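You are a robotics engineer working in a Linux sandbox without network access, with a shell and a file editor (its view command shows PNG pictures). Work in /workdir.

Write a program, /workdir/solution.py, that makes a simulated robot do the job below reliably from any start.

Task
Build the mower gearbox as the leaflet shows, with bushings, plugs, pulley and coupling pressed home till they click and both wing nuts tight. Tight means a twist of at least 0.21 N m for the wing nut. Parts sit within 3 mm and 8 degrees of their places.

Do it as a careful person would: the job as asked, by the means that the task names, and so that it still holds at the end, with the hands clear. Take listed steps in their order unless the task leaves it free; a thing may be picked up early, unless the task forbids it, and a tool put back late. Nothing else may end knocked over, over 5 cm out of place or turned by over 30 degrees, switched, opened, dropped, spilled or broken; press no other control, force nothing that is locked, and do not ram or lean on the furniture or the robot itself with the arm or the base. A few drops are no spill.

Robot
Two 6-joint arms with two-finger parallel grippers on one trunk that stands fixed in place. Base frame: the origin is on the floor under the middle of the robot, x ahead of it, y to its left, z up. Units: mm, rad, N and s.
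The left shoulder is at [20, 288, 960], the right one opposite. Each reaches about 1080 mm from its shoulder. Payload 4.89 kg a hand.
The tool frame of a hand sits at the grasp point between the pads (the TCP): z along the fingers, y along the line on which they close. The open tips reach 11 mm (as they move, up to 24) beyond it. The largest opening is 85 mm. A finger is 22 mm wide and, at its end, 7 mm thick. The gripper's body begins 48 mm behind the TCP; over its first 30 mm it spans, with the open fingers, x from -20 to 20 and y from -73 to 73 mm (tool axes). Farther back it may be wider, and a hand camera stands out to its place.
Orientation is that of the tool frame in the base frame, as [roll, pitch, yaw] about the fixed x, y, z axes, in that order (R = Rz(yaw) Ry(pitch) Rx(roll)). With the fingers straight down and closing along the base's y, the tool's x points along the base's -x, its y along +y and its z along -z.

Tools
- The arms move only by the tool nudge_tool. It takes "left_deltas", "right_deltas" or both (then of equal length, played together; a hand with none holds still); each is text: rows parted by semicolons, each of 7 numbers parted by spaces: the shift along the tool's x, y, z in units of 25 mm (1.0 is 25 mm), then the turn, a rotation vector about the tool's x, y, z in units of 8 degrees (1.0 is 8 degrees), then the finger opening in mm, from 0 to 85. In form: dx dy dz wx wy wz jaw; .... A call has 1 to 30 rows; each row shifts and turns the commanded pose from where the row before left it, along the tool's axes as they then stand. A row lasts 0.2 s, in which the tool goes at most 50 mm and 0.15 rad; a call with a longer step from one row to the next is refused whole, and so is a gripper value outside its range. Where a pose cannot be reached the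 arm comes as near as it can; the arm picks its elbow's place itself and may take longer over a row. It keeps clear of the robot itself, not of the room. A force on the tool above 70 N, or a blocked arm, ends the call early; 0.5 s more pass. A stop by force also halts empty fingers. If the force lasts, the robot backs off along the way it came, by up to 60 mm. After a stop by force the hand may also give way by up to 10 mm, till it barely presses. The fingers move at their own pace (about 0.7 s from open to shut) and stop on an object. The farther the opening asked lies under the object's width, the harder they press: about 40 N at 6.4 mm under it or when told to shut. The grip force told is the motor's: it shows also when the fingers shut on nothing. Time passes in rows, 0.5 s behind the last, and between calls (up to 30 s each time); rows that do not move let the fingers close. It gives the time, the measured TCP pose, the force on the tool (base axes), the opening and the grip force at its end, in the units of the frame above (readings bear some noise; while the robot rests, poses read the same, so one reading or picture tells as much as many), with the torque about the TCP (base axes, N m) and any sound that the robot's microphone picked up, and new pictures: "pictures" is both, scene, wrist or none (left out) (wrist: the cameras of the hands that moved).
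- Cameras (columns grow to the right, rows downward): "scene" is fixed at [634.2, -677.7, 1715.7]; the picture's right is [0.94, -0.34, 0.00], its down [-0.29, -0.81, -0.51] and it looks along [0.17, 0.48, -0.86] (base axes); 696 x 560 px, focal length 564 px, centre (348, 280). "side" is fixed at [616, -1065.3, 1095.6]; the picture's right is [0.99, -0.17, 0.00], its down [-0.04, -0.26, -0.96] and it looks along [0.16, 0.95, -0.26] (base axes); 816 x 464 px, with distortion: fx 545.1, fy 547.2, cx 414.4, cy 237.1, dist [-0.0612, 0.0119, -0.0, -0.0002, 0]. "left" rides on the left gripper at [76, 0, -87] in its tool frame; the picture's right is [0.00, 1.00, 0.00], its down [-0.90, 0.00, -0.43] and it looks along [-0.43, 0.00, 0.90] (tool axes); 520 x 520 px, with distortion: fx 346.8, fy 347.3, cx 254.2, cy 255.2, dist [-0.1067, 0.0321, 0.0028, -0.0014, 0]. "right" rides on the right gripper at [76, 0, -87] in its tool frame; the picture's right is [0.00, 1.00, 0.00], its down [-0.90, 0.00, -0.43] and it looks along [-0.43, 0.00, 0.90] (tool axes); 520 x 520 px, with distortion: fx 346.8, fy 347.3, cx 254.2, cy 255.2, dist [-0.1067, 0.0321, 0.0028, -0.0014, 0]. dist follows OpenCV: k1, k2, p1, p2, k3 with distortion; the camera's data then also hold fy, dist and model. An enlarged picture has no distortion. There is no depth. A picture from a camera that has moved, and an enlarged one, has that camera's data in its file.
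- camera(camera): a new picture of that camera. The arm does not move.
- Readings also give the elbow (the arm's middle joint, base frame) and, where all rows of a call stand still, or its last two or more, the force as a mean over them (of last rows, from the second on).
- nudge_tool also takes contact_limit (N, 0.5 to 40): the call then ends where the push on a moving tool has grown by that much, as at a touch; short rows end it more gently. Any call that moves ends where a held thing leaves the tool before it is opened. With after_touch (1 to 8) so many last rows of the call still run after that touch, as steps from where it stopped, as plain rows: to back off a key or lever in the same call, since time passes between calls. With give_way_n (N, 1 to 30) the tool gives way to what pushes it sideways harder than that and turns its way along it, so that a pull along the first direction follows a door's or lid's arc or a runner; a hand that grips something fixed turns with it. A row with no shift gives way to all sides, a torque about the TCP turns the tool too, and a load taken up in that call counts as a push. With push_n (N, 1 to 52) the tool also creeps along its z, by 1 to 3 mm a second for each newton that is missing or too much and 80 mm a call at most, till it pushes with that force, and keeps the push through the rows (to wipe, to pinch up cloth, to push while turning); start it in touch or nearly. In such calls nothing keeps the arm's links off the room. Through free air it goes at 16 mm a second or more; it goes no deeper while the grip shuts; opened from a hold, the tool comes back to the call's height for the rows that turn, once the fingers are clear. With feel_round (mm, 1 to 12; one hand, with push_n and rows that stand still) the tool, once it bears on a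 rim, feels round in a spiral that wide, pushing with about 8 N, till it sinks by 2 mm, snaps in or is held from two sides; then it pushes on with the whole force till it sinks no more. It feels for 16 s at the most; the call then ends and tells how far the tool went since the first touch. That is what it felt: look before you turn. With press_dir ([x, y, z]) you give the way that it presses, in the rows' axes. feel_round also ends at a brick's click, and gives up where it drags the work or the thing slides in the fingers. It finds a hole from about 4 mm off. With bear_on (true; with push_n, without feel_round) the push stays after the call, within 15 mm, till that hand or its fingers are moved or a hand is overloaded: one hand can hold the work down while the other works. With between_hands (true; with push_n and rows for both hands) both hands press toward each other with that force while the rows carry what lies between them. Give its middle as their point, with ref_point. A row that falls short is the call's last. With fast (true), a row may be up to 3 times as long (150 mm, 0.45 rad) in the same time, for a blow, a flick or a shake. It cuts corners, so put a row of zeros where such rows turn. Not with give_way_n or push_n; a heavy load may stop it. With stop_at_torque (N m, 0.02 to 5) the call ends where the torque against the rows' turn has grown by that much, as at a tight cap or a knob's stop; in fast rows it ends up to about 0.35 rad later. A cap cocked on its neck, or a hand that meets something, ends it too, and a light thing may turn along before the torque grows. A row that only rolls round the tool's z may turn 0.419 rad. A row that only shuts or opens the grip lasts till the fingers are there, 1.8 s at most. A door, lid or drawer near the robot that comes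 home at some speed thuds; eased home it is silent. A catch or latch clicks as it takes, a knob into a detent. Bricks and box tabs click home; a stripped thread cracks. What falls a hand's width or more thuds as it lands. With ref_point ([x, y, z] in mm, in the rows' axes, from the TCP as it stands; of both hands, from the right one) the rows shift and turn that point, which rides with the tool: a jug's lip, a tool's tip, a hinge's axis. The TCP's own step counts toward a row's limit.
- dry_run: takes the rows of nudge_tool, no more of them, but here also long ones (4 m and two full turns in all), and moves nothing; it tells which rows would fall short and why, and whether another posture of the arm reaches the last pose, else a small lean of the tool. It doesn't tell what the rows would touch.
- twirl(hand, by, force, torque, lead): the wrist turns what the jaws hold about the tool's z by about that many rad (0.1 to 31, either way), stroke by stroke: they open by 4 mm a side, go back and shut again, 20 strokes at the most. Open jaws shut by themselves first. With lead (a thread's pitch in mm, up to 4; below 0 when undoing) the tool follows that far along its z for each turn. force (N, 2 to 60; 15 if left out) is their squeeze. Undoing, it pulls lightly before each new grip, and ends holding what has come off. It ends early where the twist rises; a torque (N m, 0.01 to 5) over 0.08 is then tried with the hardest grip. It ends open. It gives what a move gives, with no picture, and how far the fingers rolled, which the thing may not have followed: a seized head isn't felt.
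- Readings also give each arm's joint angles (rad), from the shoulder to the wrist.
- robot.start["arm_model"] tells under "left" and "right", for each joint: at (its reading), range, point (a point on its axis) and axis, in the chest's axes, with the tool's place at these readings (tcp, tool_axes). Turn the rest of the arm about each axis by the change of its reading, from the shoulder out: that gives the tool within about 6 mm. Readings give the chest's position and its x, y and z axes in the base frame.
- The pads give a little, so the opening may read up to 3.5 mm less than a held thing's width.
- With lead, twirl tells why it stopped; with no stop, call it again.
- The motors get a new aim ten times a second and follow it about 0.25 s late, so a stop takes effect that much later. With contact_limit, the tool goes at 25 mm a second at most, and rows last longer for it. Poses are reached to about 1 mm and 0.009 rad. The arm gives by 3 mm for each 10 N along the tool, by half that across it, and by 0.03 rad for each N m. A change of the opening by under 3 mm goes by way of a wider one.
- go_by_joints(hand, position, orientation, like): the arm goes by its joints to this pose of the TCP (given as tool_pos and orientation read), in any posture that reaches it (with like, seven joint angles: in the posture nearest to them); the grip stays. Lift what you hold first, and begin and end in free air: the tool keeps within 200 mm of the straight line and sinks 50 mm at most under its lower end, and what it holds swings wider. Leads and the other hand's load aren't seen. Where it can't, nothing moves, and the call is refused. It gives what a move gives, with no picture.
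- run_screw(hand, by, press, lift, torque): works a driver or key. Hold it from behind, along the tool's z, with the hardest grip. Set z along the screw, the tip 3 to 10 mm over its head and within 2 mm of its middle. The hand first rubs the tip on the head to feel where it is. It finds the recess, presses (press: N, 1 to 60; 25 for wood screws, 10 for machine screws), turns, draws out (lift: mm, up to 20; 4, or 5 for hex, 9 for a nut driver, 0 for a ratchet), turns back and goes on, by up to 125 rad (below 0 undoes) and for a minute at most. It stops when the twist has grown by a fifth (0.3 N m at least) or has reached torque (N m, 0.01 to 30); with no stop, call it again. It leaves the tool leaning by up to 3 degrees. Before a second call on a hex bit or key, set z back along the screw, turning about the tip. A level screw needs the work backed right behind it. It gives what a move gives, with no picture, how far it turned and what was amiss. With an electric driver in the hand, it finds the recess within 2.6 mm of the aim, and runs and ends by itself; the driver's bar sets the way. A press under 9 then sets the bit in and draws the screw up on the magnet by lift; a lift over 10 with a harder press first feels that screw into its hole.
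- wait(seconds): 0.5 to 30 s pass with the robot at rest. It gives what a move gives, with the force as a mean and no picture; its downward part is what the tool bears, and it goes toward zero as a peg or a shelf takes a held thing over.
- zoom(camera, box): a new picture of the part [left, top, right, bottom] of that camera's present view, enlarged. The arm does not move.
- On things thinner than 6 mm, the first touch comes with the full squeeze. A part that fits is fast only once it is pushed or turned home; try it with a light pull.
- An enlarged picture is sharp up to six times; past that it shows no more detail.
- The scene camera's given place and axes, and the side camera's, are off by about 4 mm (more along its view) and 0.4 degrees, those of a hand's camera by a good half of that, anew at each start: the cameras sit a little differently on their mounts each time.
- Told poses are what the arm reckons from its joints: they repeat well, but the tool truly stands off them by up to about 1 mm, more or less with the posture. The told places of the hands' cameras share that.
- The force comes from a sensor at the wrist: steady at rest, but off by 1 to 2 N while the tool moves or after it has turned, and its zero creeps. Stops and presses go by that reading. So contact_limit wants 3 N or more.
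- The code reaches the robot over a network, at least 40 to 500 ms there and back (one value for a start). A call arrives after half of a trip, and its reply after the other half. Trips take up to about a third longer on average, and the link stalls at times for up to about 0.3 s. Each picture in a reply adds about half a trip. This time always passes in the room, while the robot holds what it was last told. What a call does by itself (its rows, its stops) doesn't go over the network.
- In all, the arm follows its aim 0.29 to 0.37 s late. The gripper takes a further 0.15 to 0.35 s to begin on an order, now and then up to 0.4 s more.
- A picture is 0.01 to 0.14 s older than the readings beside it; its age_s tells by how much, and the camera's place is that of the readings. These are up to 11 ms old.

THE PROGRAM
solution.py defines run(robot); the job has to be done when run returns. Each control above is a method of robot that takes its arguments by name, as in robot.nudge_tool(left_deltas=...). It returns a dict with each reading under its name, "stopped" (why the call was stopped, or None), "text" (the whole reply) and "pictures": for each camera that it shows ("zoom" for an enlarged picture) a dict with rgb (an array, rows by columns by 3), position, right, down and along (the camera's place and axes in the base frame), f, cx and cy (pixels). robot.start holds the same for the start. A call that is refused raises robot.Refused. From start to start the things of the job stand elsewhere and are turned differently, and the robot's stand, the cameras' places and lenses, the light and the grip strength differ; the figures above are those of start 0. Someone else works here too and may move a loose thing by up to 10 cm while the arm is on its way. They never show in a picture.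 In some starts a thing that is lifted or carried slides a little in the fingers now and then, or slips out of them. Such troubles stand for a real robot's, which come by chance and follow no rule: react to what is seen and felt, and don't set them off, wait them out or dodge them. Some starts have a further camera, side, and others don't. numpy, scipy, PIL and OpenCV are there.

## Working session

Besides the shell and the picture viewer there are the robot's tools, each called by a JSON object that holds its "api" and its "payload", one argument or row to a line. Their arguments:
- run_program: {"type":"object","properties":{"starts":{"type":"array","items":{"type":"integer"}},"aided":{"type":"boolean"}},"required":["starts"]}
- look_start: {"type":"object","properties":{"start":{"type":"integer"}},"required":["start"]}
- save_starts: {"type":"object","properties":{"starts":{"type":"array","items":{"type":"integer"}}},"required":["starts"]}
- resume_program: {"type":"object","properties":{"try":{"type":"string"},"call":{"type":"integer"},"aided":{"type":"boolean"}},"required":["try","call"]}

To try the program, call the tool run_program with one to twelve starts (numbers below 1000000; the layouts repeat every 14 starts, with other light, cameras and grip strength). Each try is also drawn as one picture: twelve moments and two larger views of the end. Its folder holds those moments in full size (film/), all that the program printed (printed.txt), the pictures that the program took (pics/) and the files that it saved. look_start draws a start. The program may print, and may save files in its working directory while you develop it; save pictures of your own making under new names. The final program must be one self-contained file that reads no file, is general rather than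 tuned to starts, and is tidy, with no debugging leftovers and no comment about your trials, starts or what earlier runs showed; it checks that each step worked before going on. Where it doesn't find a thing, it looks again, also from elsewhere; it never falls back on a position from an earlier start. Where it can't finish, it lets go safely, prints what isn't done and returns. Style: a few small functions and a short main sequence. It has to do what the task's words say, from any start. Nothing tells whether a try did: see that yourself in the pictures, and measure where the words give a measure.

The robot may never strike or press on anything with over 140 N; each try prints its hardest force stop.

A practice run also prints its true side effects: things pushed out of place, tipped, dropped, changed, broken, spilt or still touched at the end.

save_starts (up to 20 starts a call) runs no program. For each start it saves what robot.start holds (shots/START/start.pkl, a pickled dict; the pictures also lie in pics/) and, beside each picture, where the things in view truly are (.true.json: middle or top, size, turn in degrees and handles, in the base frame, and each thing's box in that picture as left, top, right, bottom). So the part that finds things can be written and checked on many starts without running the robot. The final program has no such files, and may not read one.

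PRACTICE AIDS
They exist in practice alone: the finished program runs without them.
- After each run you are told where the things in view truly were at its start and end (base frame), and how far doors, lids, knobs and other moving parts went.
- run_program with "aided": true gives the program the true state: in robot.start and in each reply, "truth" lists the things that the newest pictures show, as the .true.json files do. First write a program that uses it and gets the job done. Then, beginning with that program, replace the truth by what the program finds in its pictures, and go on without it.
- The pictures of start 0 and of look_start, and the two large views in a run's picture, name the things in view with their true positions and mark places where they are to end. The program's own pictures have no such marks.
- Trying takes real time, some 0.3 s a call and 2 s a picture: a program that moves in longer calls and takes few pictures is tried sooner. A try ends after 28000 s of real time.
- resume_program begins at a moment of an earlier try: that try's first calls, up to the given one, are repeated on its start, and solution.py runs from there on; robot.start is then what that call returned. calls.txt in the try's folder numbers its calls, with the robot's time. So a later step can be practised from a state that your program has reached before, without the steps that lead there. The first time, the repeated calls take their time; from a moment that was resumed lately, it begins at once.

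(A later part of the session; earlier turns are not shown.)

View /tmp/m6.png

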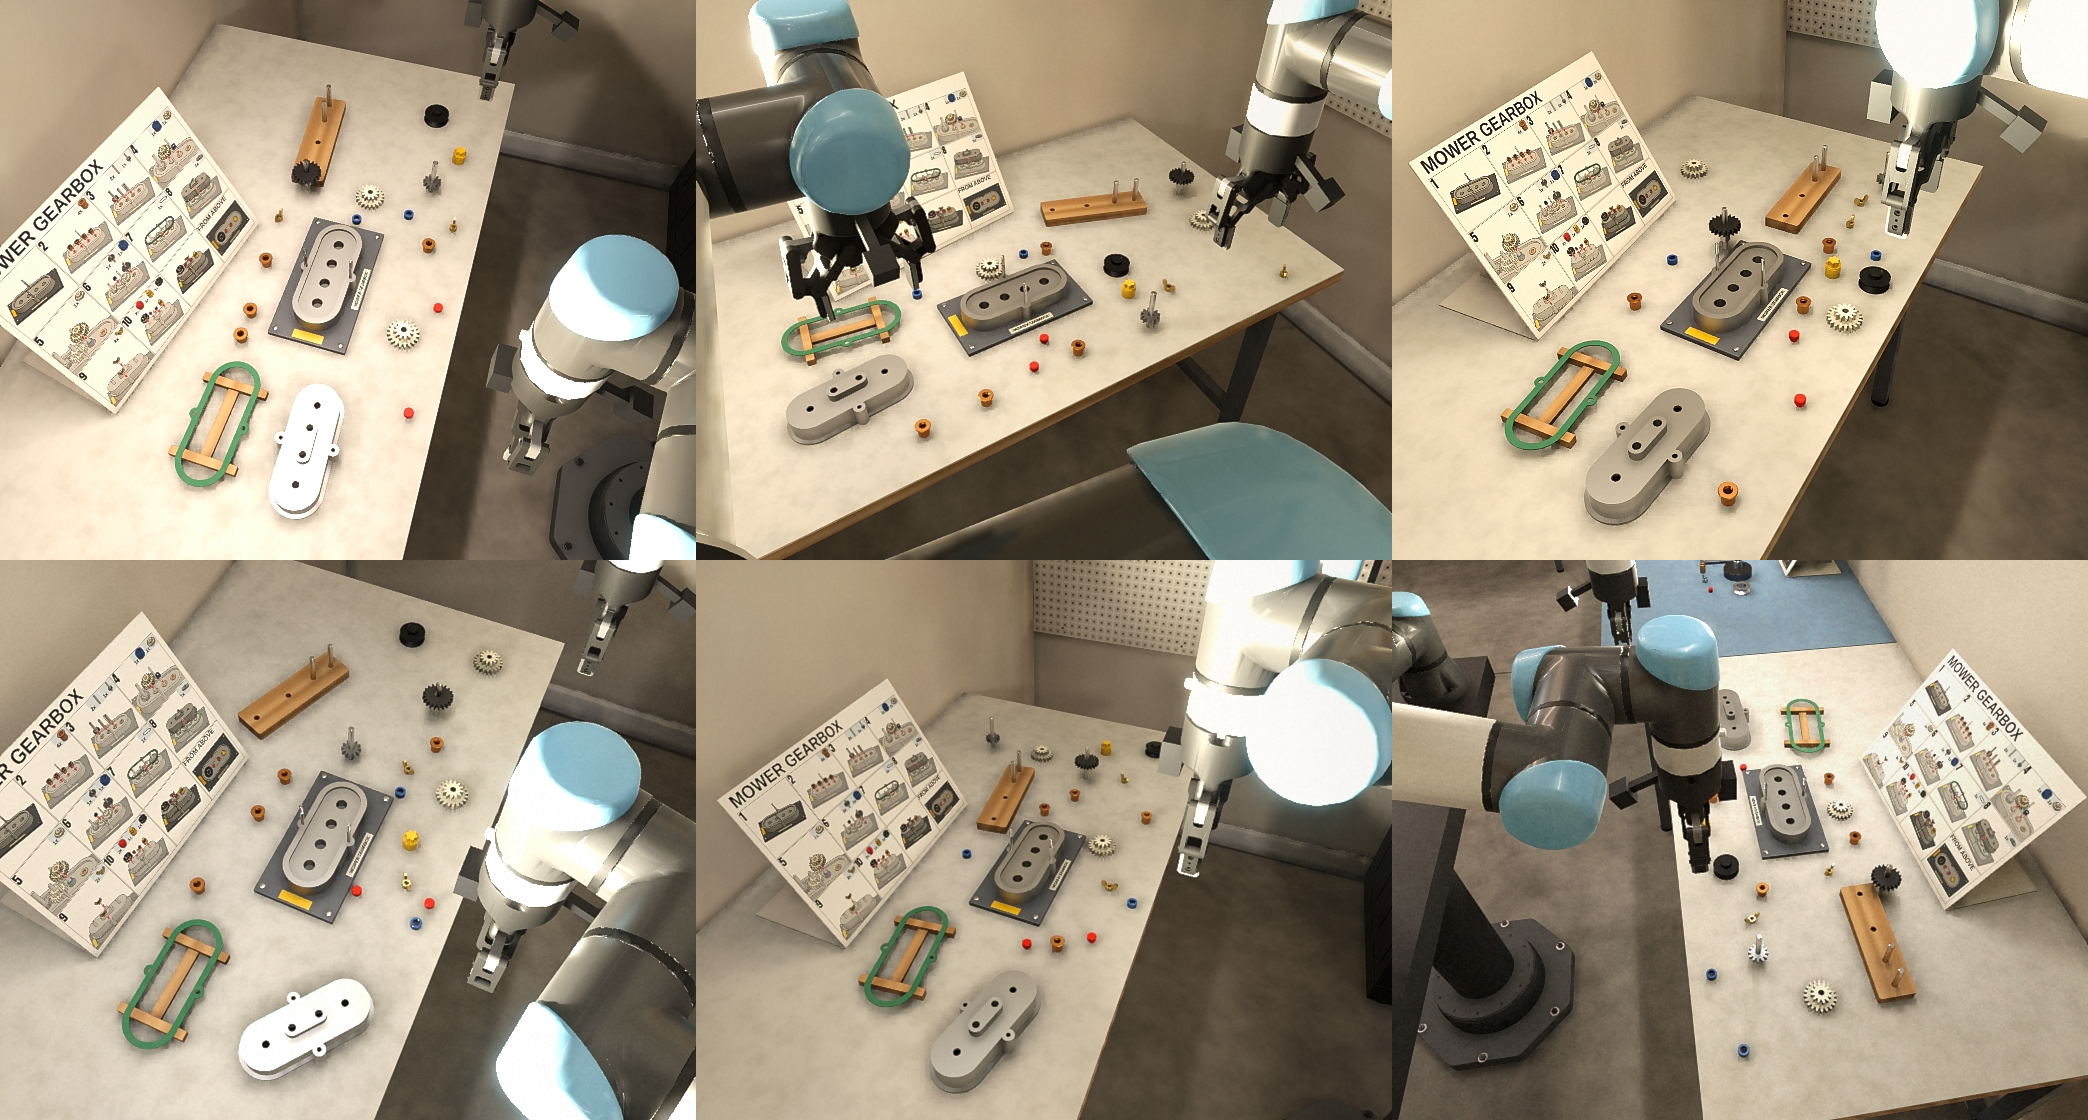

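```bash
mkdir -p /workdir/dev && cd /workdir/dev && cat > lib0.py <<'EOF'
import numpy as np, cv2, pickle, time
from scipy.spatial.transform import Rotation as Rot
np.set_printoptions(precision=2, suppress=True, linewidth=200)

def down(yaw=0.0, pitch=0.0):
    """fingers down; yaw about base z in degrees; pitch>0 swings the fingers toward the way the camera looks"""
    R0 = np.diag([-1.0, 1.0, -1.0])
    return Rot.from_euler('z', yaw, degrees=True).as_matrix() @ Rot.from_euler('y', -pitch, degrees=True).as_matrix() @ R0

class Arm:
    def __init__(s, robot, side):
        s.r, s.side = robot, side
        s.take(robot.start); s.jaw = s.width if s.width<84 else 85
    def take(s, rep):
        s.rep = rep
        s.p = np.array(rep[s.side+'_tool_pos'], float)
        s.R = Rot.from_euler('xyz', rep[s.side+'_orientation']).as_matrix()
        s.F = np.array(rep[s.side+'_contact_force']); s.T=np.array(rep[s.side+'_torque'])
        s.width = rep[s.side+'_grip_width']
        return rep
    def rows(s, way, step=40, turn=0.14):
        p, R, out = s.p, s.R, []
        for q, Q, jaw in way:
            q = np.array(q, float); w = Rot.from_matrix(R.T @ Q).as_rotvec()
            n = max(1, int(np.ceil(max(np.linalg.norm(q-p)/step, np.linalg.norm(w)/turn))))
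            for i in range(n):
                Ri = R @ Rot.from_rotvec(w*i/n).as_matrix()
                out.append([*(Ri.T @ (q-p)/n/25), *(np.degrees(w)/n/8), jaw])
            p, R = q, Q
        return out
    def send(s, rows, **kw):
        txt = '; '.join(' '.join(f'{v:.5f}' for v in r) for r in rows)
        return s.take(s.r.nudge_tool(**{s.side+'_deltas': txt}, **kw))
    def go(s, p=None, R=None, jaw=None, step=40, hold=0, **kw):
        if jaw is not None: s.jaw = jaw
        rows = s.rows([(s.p if p is None else p, s.R if R is None else R, s.jaw)], step)
        rows += [[0]*6+[s.jaw]]*hold
        while len(rows) > 30:
            s.send(rows[:30]); rows = rows[30:]
        return s.send(rows, **kw)
    def show(s, tag=''):
        print(tag, s.side, 't', s.rep['clock'], 'p', s.p, 'rpy', s.rep[s.side+'_orientation'], 'F', s.F, 'T', s.T, 'w', s.width, 'gf', s.rep[s.side+'_gripper_force'], 'stop', s.rep['stopped'])
EOF
cat > e1.py <<'EOF'
def run(robot):
    a = Arm(robot,'right'); b=Arm(robot,'left')
    b.go([500,350,1100])
    r=a.go([800,-130,1080], down(0,35), pictures='wrist'); a.show(); print(r['text'])
    for y in (60,160,260):
        for x in (40,190,340):
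            z=robot.zoom(camera='right', box=[x,y,x+150,y+150])
    print(z['text'], {k:v for k,v in z['pictures']['zoom'].items() if k!='rgb'}, z['pictures']['zoom']['rgb'].shape)
EOF
cat lib0.py e1.py > ../solution.py
```

```text
(no output)
```

{"api": "run_program", "payload": {
  "starts": [0]
}}

```text
start 0: the program ran to its end; ended at 6 s after 11 calls; force stops 0; side effects: none; picture: runs/003_start0/film.png
truly, at the start (base frame, mm): pinion shaft middle [965.0, -25.0, 782.0], turned -145.0 degrees; output gear shaft middle [958.0, -370.0, 782.0], turned 139.0 degrees; axle pin middle [915.0, -431.0, 779.0], turned -90.0 degrees; double gear middle [779.0, -401.0, 750.0], turned 22.0 degrees; spacer ring middle [639.0, -19.0, 745.0], turned -112.0 degrees; axle pin middle [915.0, -475.0, 779.0], turned -90.0 degrees; double gear middle [800.0, -530.0, 750.0], turned 114.0 degrees; spacer ring middle [736.0, -462.0, 745.0], turned -97.0 degrees; fiber gasket middle [918.0, 145.0, 755.0], turned -100.0 degrees; gearbox cover middle [715.0, 213.0, 764.0], turned -154.0 degrees; flanged bushing middle [716.0, -61.0, 750.0], turned 95.0 degrees; flanged bushing middle [683.0, -218.0, 750.0], turned -75.0 degrees; flanged bushing middle [804.0, -283.0, 750.0], turned -81.0 degrees; flanged bushing middle [720.0, 7.0, 750.0], turned 40.0 degrees; wing nut middle [1021.0, -455.0, 749.0], turned 49.0 degrees; grease plug middle [656.0, -66.0, 747.0], turned -103.0 degrees
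truly, at the end (base frame, mm): pinion shaft middle [965.0, -25.0, 782.0], turned -145.0 degrees; output gear shaft middle [958.0, -370.0, 782.0], turned 139.0 degrees; axle pin middle [915.0, -431.0, 779.0], turned -90.0 degrees; double gear middle [779.0, -401.0, 750.0], turned 22.0 degrees; spacer ring middle [639.0, -19.0, 745.0], turned -112.0 degrees; axle pin middle [915.0, -475.0, 779.0], turned -90.0 degrees; double gear middle [800.0, -530.0, 750.0], turned 114.0 degrees; spacer ring middle [736.0, -462.0, 745.0], turned -97.0 degrees; fiber gasket middle [918.0, 145.0, 755.0], turned -100.0 degrees; gearbox cover middle [715.0, 213.0, 764.0], turned -154.0 degrees; flanged bushing middle [716.0, -61.0, 750.0], turned 95.0 degrees; flanged bushing middle [683.0, -218.0, 750.0], turned -75.0 degrees; flanged bushing middle [804.0, -283.0, 750.0], turned -81.0 degrees; flanged bushing middle [720.0, 7.0, 750.0], turned 40.0 degrees; wing nut middle [1021.0, -455.0, 749.0], turned 49.0 degrees; grease plug middle [656.0, -66.0, 747.0], turned -103.0 degrees
 right t 4.8 p [ 799.8 -129.9 1080.6] rpy [-3.141, 0.609, 3.138] F [-1.4  0.6  0.6] T [-0.09 -0.11 -0.06] w 85.2 gf 0.1 stop None
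clock: 4.8
left_tool_pos: [499.3, 350.1, 1099.4]
left_orientation: [3.141, 0.0, 3.142]
left_contact_force: [0.6, 0.0, -0.2]
left_torque: [0.0, 0.09, 0.01]
left_grip_width: 85.2
left_gripper_force: 0.0
left_joint angles: [-0.147, -0.155, 0.0, 1.824, 1.669, 1.573, -0.148]
left_elbow: [-4.0, 403.1, 1380.0]
right_tool_pos: [799.8, -129.9, 1080.6]
right_orientation: [-3.141, 0.609, 3.138]
right_contact_force: [-1.4, 0.6, 0.6]
right_torque: [-0.09, -0.11, -0.06]
right_grip_width: 85.2
right_gripper_force: 0.1
right_joint angles: [0.248, 0.48, 0.0, 1.386, 2.459, 1.714, 0.208]
right_elbow: [249.0, -364.9, 1337.1]
right joints allow a turn about the tool's z of: [2.793, -3.142]
chest position: [-0.1, 0.0, 960.1]
chest axes: [[1.0, 0.0001, 0.0], [-0.0001, 1.0, 0.0], [0.0, 0.0, 1.0]]
3.15 times; it has an f, cx and cy of its own {'position': array([ 687.8, -130.2, 1108.3]), 'right': array([ 0.,  1., -0.]), 'down': array([0.49, 0.  , 0.87]), 'along': array([ 0.87, -0.  , -0.49]), 'f': 1092.2, 'cx': -272.4, 'cy': -5.3, 'age_s': 0.041} (520, 520, 3)
```

```bash
cd /workdir; ls -R runs/003_start0; cat runs/003_start0/calls.txt
```

```text
runs/003_start0:
calls.txt
film
film.png
pics
printed.txt
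solution.py

runs/003_start0/film:
00_0s.png
01_0s.png
02_0s.png
03_5s.png
04_5s.png
05_5s.png
06_5s.png
07_5s.png
08_5s.png
09_6s.png
10_6s.png
11_6s.png

runs/003_start0/pics:
000_left.json
000_left.png
000_right.json
000_right.png
000_scene.json
000_scene.png
000_side.json
000_side.png
002_right.json
002_right.png
003_zoom.json
003_zoom.png
004_zoom.json
004_zoom.png
006_zoom.json
006_zoom.png
007_zoom.json
007_zoom.png
008_zoom.json
008_zoom.png
009_zoom.json
009_zoom.png
010_zoom.json
010_zoom.png
011_zoom.json
011_zoom.png
012_zoom.json
012_zoom.png
1 2.2 s nudge_tool
2 4.8 s nudge_tool
3 5.0 s zoom
4 5.1 s zoom
5 5.2 s zoom
6 5.4 s zoom
7 5.5 s zoom
8 5.7 s zoom
9 5.8 s zoom
10 6.0 s zoom
11 6.1 s zoom
```

View /workdir/runs/003_start0/pics/002_right.png

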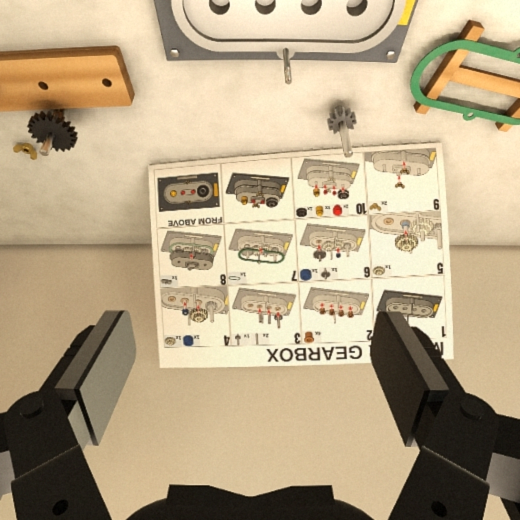

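View /workdir/runs/003_start0/film.png

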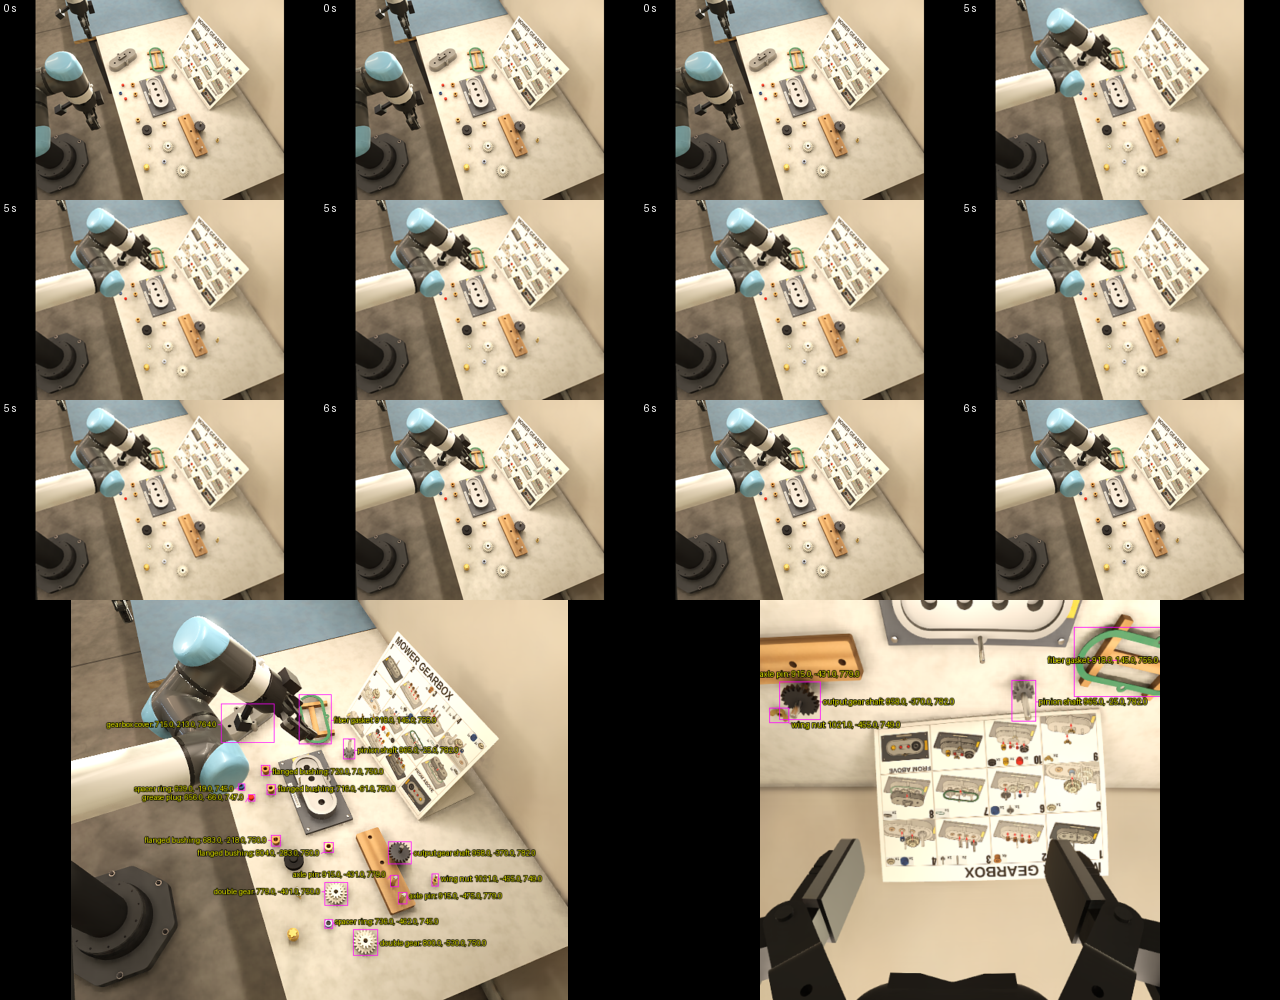

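```bash
cd /workdir/dev && cat > e1.py <<'EOF'
def run(robot):
    a = Arm(robot,'right'); b=Arm(robot,'left')
    b.go([500,350,1100])
    r=a.go([800,-130,1080], down(0,35), pictures='wrist'); a.show()
    r=a.go([830,-80,1090], down(0,42), pictures='wrist'); a.show()
    P=r['pictures']['right']
    r0=[687.8, -130.2, 1108.3]
    # panels by projecting from the first view on a guessed plane
    cv2.imwrite('over.png', P['rgb'][:,:,::-1])
    for y in (95,150,205,):
        for x in (90,165,240,315):
            z=robot.zoom(camera='right', box=[x,y,x+100,y+100])
EOF
cat lib0.py e1.py > ../solution.py
```

```text
(no output)
```

{"api": "run_program", "payload": {
  "starts": [0]
}}

```text
start 0: the program ran to its end; ended at 8 s after 15 calls; force stops 0; side effects: none; picture: runs/004_start0/film.png
truly, at the start (base frame, mm): pinion shaft middle [965.0, -25.0, 782.0], turned -145.0 degrees; output gear shaft middle [958.0, -370.0, 782.0], turned 139.0 degrees; axle pin middle [915.0, -431.0, 779.0], turned -90.0 degrees; double gear middle [779.0, -401.0, 750.0], turned 22.0 degrees; spacer ring middle [639.0, -19.0, 745.0], turned -112.0 degrees; axle pin middle [915.0, -475.0, 779.0], turned -90.0 degrees; double gear middle [800.0, -530.0, 750.0], turned 114.0 degrees; spacer ring middle [736.0, -462.0, 745.0], turned -97.0 degrees; fiber gasket middle [918.0, 145.0, 755.0], turned -100.0 degrees; gearbox cover middle [715.0, 213.0, 764.0], turned -154.0 degrees; flanged bushing middle [716.0, -61.0, 750.0], turned 95.0 degrees; flanged bushing middle [683.0, -218.0, 750.0], turned -75.0 degrees; flanged bushing middle [804.0, -283.0, 750.0], turned -81.0 degrees; flanged bushing middle [720.0, 7.0, 750.0], turned 40.0 degrees;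 wing nut middle [1021.0, -455.0, 749.0], turned 49.0 degrees; grease plug middle [656.0, -66.0, 747.0], turned -103.0 degrees
truly, at the end (base frame, mm): pinion shaft middle [965.0, -25.0, 782.0], turned -145.0 degrees; output gear shaft middle [958.0, -370.0, 782.0], turned 139.0 degrees; axle pin middle [915.0, -431.0, 779.0], turned -90.0 degrees; double gear middle [779.0, -401.0, 750.0], turned 22.0 degrees; spacer ring middle [639.0, -19.0, 745.0], turned -112.0 degrees; axle pin middle [915.0, -475.0, 779.0], turned -90.0 degrees; double gear middle [800.0, -530.0, 750.0], turned 114.0 degrees; spacer ring middle [736.0, -462.0, 745.0], turned -97.0 degrees; fiber gasket middle [918.0, 145.0, 755.0], turned -100.0 degrees; gearbox cover middle [715.0, 213.0, 764.0], turned -154.0 degrees; flanged bushing middle [716.0, -61.0, 750.0], turned 95.0 degrees; flanged bushing middle [683.0, -218.0, 750.0], turned -75.0 degrees; flanged bushing middle [804.0, -283.0, 750.0], turned -81.0 degrees; flanged bushing middle [720.0, 7.0, 750.0], turned 40.0 degrees; wing nut middle [1021.0, -455.0, 749.0], turned 49.0 degrees; grease plug middle [656.0, -66.0, 747.0], turned -103.0 degrees
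 right t 4.8 p [ 799.5 -130.1 1080.9] rpy [-3.138, 0.609, 3.14] F [-1.3  0.6  0.7] T [-0.09 -0.1  -0.06] w 85.2 gf 0.1 stop None
 right t 6.1 p [ 830.2  -79.3 1089.8] rpy [3.14, 0.73, -3.142] F [-0.3  0.7  0.2] T [-0.1   0.   -0.02] w 85.2 gf 0.1 stop None
```

```bash
cd /workdir; ls runs/004_start0/pics/*zoom.png; python3 -c "
from PIL import Image
import glob
fs=sorted(glob.glob('runs/004_start0/pics/*zoom.png'))[::-1]
ims=[Image.open(f).rotate(180) for f in fs]
W=Image.new('RGB',(520*4,520*3))
for j,im in enumerate(ims): W.paste(im,((j%4)*520,(j//4)*520))
W.save('/tmp/l.png')
"
```

```text
runs/004_start0/pics/005_zoom.png
runs/004_start0/pics/006_zoom.png
runs/004_start0/pics/007_zoom.png
runs/004_start0/pics/008_zoom.png
runs/004_start0/pics/009_zoom.png
runs/004_start0/pics/010_zoom.png
runs/004_start0/pics/011_zoom.png
runs/004_start0/pics/012_zoom.png
runs/004_start0/pics/013_zoom.png
runs/004_start0/pics/014_zoom.png
runs/004_start0/pics/015_zoom.png
runs/004_start0/pics/016_zoom.png
```

View /tmp/l.png

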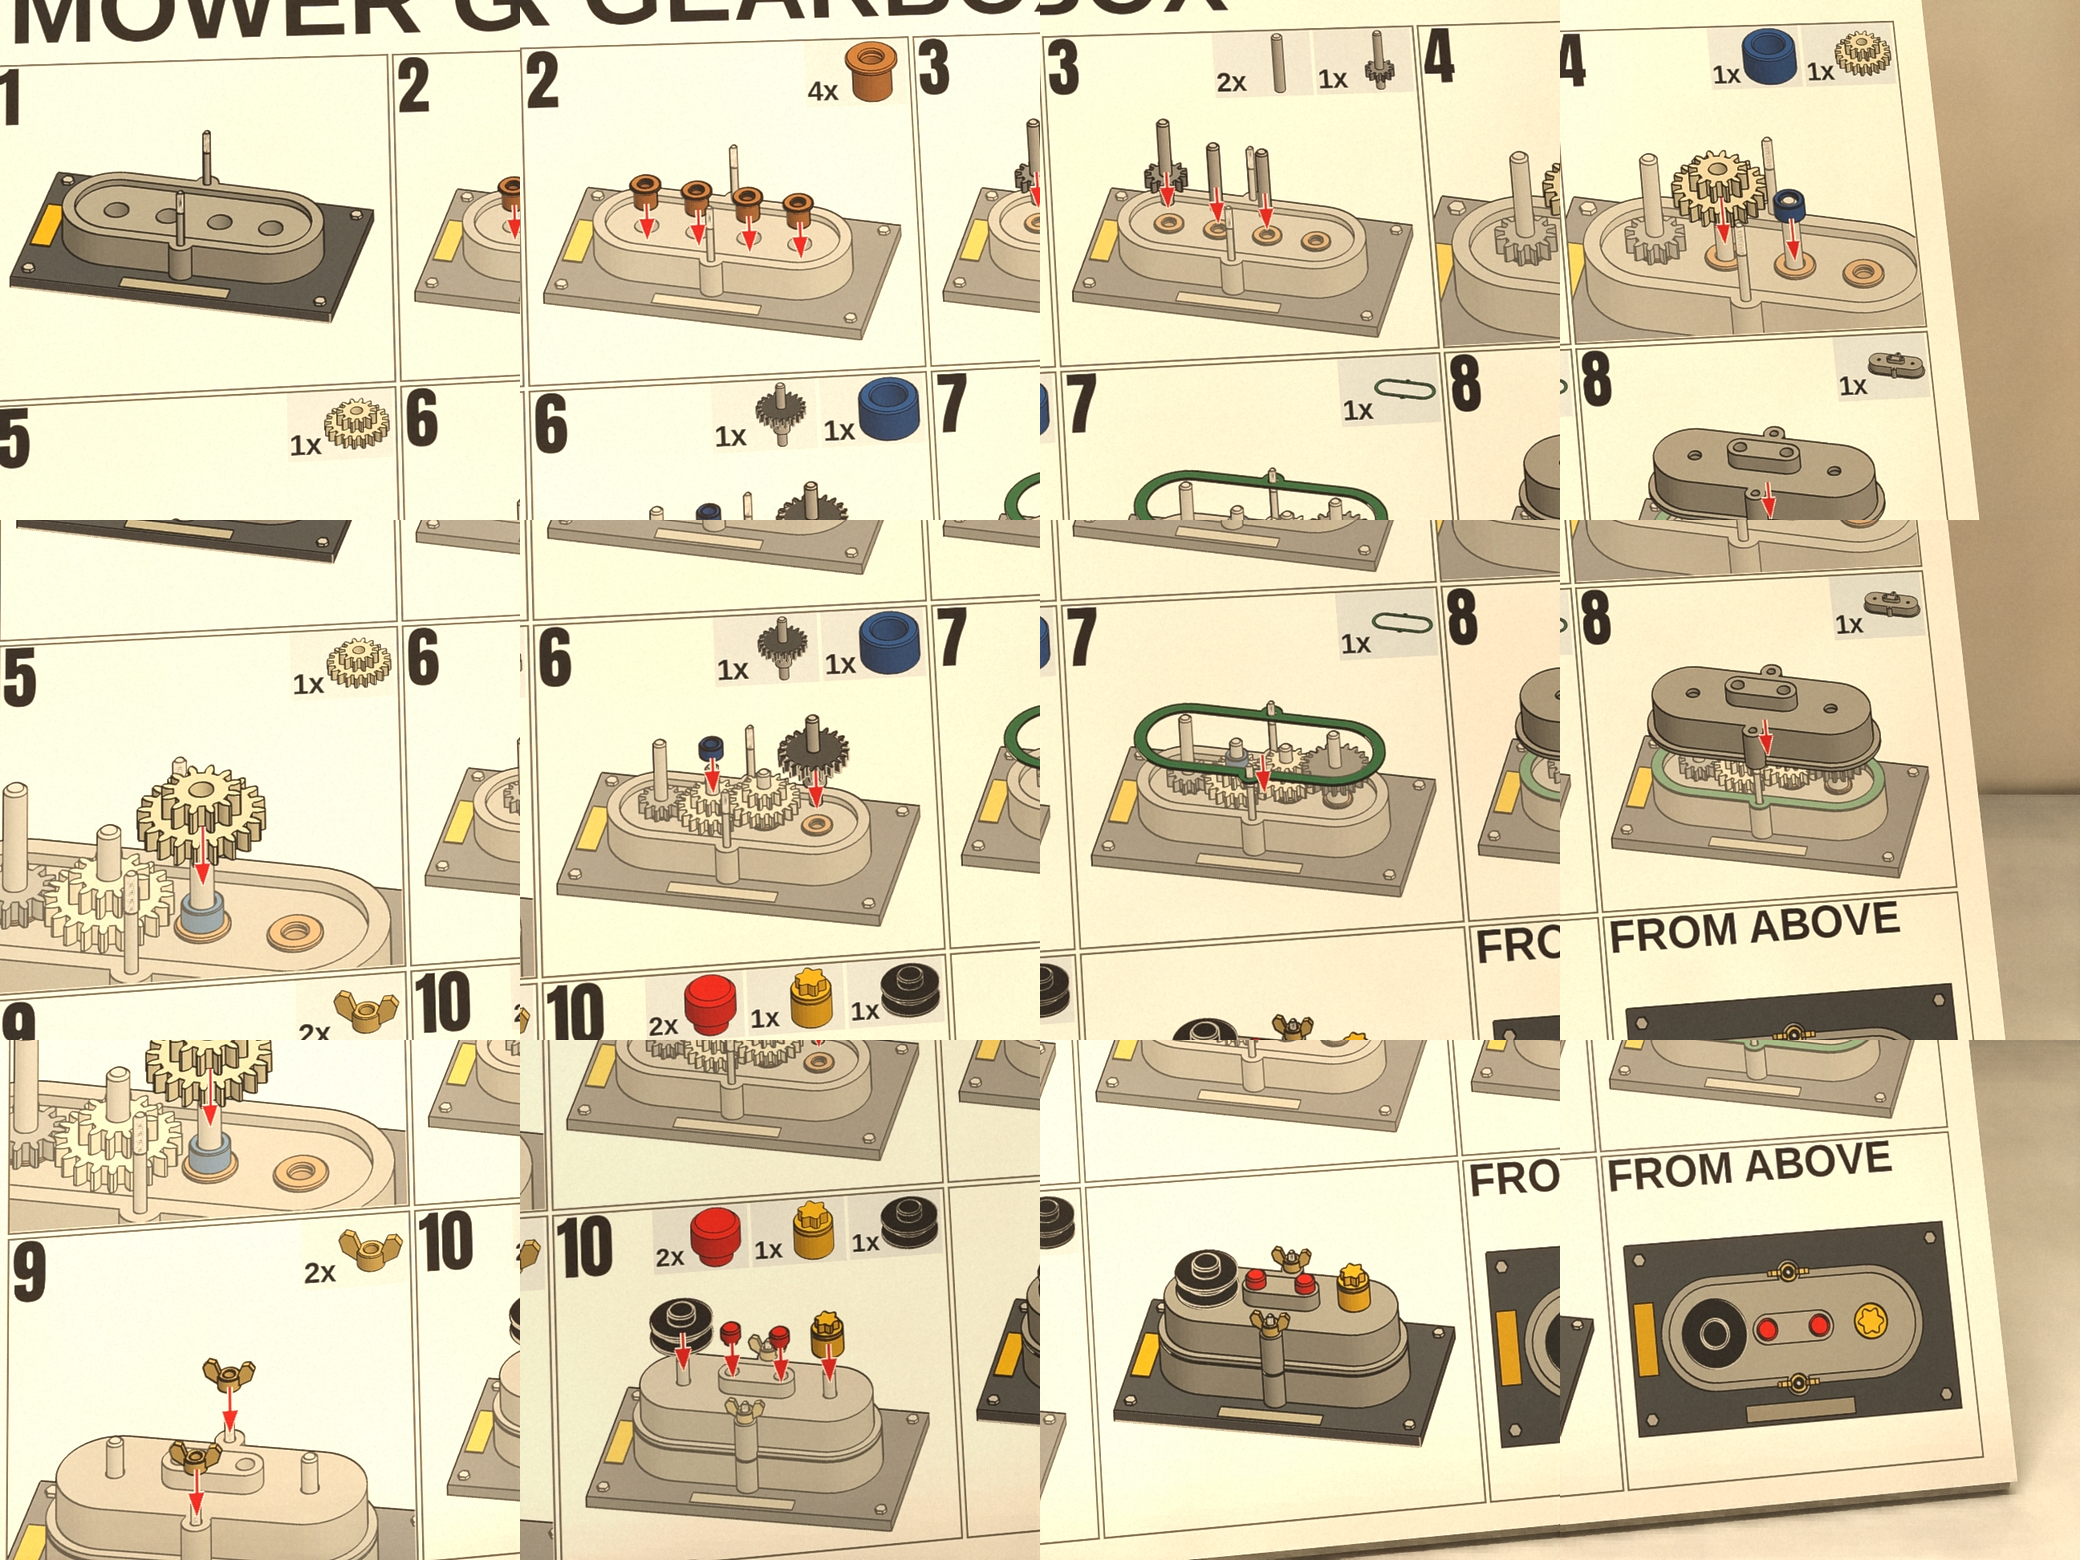

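```bash
cd /workdir/dev
cat >> lib0.py <<'EOF'

def cam_axes(P): return np.array([P['right'], P['down'], P['along']], float)
def project(P, X):
    c = (np.atleast_2d(X) - P['position']) @ cam_axes(P).T
    x, y = c[:,0]/c[:,2], c[:,1]/c[:,2]
    if 'dist' in P:
        k1,k2,p1,p2,k3 = P['dist']; r2=x*x+y*y; g=1+k1*r2+k2*r2*r2+k3*r2**3
        x,y = x*g+2*p1*x*y+p2*(r2+2*x*x), y*g+p1*(r2+2*y*y)+2*p2*x*y
    return np.stack([P['f']*x+P['cx'], P.get('fy',P['f'])*y+P['cy']],1)
def hand_cam(a):
    P=dict(a.r.start['pictures'][a.side]); 
    R0=Rot.from_euler('xyz',a.r.start[a.side+'_orientation']).as_matrix(); p0=np.array(a.r.start[a.side+'_tool_pos'])
    D=a.R@R0.T
    P['position']=a.p+D@(P['position']-p0)
    for k in ('right','down','along'): P[k]=D@P[k]
    return P
def zoom_at(robot, name, P, X, size):
    u=project(P,X)[0]; d=(np.array(X)-P['position'])@P['along']
    h=max(P['f']*size/d/2, P['rgb'].shape[1]/12 if name in('left','right') else 40)
    H,W=P['rgb'].shape[:2]
    u=np.clip(u,[h,h],[W-h,H-h])
    return robot.zoom(camera=name, box=[int(u[0]-h),int(u[1]-h),int(u[0]+h),int(u[1]+h)])['pictures']['zoom']
def back(P,u,z):
    u=np.atleast_2d(np.array(u,float))
    if 'dist' in P:
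        K=np.array([[P['f'],0,P['cx']],[0,P['fy'],P['cy']],[0,0,1]])
        n=cv2.undistortPoints(u[:,None],K,np.array(P['dist'],float))[:,0]
    else: n=(u-[P['cx'],P['cy']])/P['f']
    d=np.c_[n,np.ones(len(n))]@cam_axes(P)
    return P['position']+d*((z-P['position'][2])/d[:,2])[:,None]
def ortho(P,c,z,half,res,yaw=0):
    hx,hy=(half,half) if np.isscalar(half) else half
    gx=np.arange(-hx,hx+1e-6,res); gy=np.arange(-hy,hy+1e-6,res)
    X,Y=np.meshgrid(gx,-gy); cs,sn=np.cos(np.radians(yaw)),np.sin(np.radians(yaw))
    pts=np.stack([c[0]+cs*X-sn*Y,c[1]+sn*X+cs*Y,np.full(X.shape,z)],-1).reshape(-1,3)
    u=project(P,pts).reshape(*X.shape,2).astype(np.float32)
    return cv2.remap(P['rgb'],u[...,0],u[...,1],cv2.INTER_LINEAR)
EOF
python3 - <<'EOF'
import sys; sys.path.insert(0,'/workdir/dev')
from lib0 import *
s=pickle.load(open('/workdir/shots/0/start.pkl','rb'))
P=s['pictures']['scene']
for n,u,z in [('pulley',(312,363),755),('coupling',(311,467),760),('nut',(319,408),750),('plug',(245,238),750),('H1',(329,234),765),('H4',(351,283),765),('rack',(419,331),758),('rack2',(436,367),758)]:
    print(n,back(P,u,z))
EOF
```

```text
pulley [[ 705.16 -288.    755.  ]]
coupling [[ 646.82 -463.32  760.  ]]
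nut [[ 691.06 -370.28  750.  ]]
plug [[660.26  25.19 750.  ]]
H1 [[824.68 -34.6  765.  ]]
H4 [[ 827.38 -159.36  765.  ]]
rack [[ 912.94 -296.31  758.  ]]
rack2 [[ 913.2  -372.56  758.  ]]
```

```bash
cd /workdir/dev && cat > e2.py <<'EOF'
def run(robot):
    a = Arm(robot,'right'); b=Arm(robot,'left')
    b.go([450,450,1100])
    T={'bush':(716,-61,750,45),'plug':(656,-66,747,45),'spacer':(639,-19,745,45),'pulley':(705,-288,752,70),'coupling':(647,-463,755,55),'nut':(691,-370,750,50),'gear':(779,-401,750,75),
       'pin':(915,-431,779,100),'out':(958,-370,782,110),'pinion':(965,-25,782,110),'H1':(825,-35,765,130),'H4':(827,-159,765,130),'mid':(826,-97,765,130),'cover':(715,213,764,230),'gasket':(918,145,755,230)}
    D={}
    a.go([600,-100,1000])
    for n,(x,y,z,s) in T.items():
        h=900 if s<200 else 1000
        a.go([x+76,y,h],down(0),step=50,hold=1)
        D[n+'_top']=zoom_at(robot,'right',hand_cam(a),(x,y,z),s)
    a.go([700,100,1000],down(0,35))
    for n,(x,y,z,s) in list(T.items())[::-1]:
        R=down(0,40); al=R@np.array([-.43,0,.903]); c=np.array([x,y,z])-al*(320 if s<200 else 400)
        a.go(c-R@np.array([76,0,-87]),R,step=50,hold=1)
        D[n+'_obl']=zoom_at(robot,'right',hand_cam(a),(x,y,z),s)
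    pickle.dump(D,open('survey.pkl','wb'))
EOF
cat lib0.py e2.py > ../solution.py
```

```text
(no output)
```

{"api": "run_program", "payload": {
  "starts": [0]
}}

```text
start 0: the program ran to its end; ended at 60 s after 63 calls; force stops 0; side effects: none; picture: runs/005_start0/film.png
truly, at the start (base frame, mm): pinion shaft middle [965.0, -25.0, 782.0], turned -145.0 degrees; output gear shaft middle [958.0, -370.0, 782.0], turned 139.0 degrees; axle pin middle [915.0, -431.0, 779.0], turned -90.0 degrees; double gear middle [779.0, -401.0, 750.0], turned 22.0 degrees; spacer ring middle [639.0, -19.0, 745.0], turned -112.0 degrees; axle pin middle [915.0, -475.0, 779.0], turned -90.0 degrees; double gear middle [800.0, -530.0, 750.0], turned 114.0 degrees; spacer ring middle [736.0, -462.0, 745.0], turned -97.0 degrees; fiber gasket middle [918.0, 145.0, 755.0], turned -100.0 degrees; gearbox cover middle [715.0, 213.0, 764.0], turned -154.0 degrees; flanged bushing middle [716.0, -61.0, 750.0], turned 95.0 degrees; flanged bushing middle [683.0, -218.0, 750.0], turned -75.0 degrees; flanged bushing middle [804.0, -283.0, 750.0], turned -81.0 degrees; flanged bushing middle [720.0, 7.0, 750.0], turned 40.0 degrees; wing nut middle [1021.0, -455.0, 749.0], turned 49.0 degrees; grease plug middle [656.0, -66.0, 747.0], turned -103.0 degrees
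truly, at the end (base frame, mm): pinion shaft middle [965.0, -25.0, 782.0], turned -145.0 degrees; output gear shaft middle [958.0, -370.0, 782.0], turned 139.0 degrees; axle pin middle [915.0, -431.0, 779.0], turned -90.0 degrees; double gear middle [779.0, -401.0, 750.0], turned 22.0 degrees; spacer ring middle [639.0, -19.0, 745.0], turned -112.0 degrees; axle pin middle [915.0, -475.0, 779.0], turned -90.0 degrees; double gear middle [800.0, -530.0, 750.0], turned 114.0 degrees; spacer ring middle [736.0, -462.0, 745.0], turned -97.0 degrees; fiber gasket middle [918.0, 145.0, 755.0], turned -100.0 degrees; gearbox cover middle [715.0, 213.0, 764.0], turned -154.0 degrees; flanged bushing middle [716.0, -61.0, 750.0], turned 95.0 degrees; flanged bushing middle [683.0, -218.0, 750.0], turned -75.0 degrees; flanged bushing middle [804.0, -283.0, 750.0], turned -81.0 degrees; flanged bushing middle [720.0, 7.0, 750.0], turned 40.0 degrees; wing nut middle [1021.0, -455.0, 749.0], turned 49.0 degrees; grease plug middle [656.0, -66.0, 747.0], turned -103.0 degrees
```

```bash
cd /workdir; ls runs/005_start0; cat > dev/mont.py <<'EOF'
import numpy as np, cv2
def mont(ims, cols, path, size=None, labels=None):
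    if size: ims=[cv2.resize(i,(size,int(size*i.shape[0]/i.shape[1])),interpolation=cv2.INTER_AREA) for i in ims]
    h=max(i.shape[0] for i in ims); w=max(i.shape[1] for i in ims); rows=(len(ims)+cols-1)//cols
    W=np.zeros((rows*h,cols*w,3),np.uint8)
    for j,im in enumerate(ims):
        if im.ndim==2: im=np.dstack([im]*3)
        W[(j//cols)*h:(j//cols)*h+im.shape[0],(j%cols)*w:(j%cols)*w+im.shape[1]]=im
        if labels: cv2.putText(W,str(labels[j]),((j%cols)*w+4,(j//cols)*h+16),0,0.55,(255,0,255),1,cv2.LINE_AA)
    cv2.imwrite(path,W[:,:,::-1])
EOF
cd dev; python3 - <<'EOF'
from lib0 import *; from mont import mont
D=pickle.load(open('../runs/005_start0/survey.pkl','rb'))
k=[n for n in D if n.endswith('obl')][::-1]
mont([D[n]['rgb'][::-1,::-1] for n in k[:12]],4,'/tmp/a.png',labels=k[:12])
k=[n for n in D if n.endswith('top')]
mont([D[n]['rgb'] for n in k[:12]],4,'/tmp/b.png',labels=k[:12])
EOF
```

```text
calls.txt
film
film.png
pics
printed.txt
solution.py
survey.pkl
```

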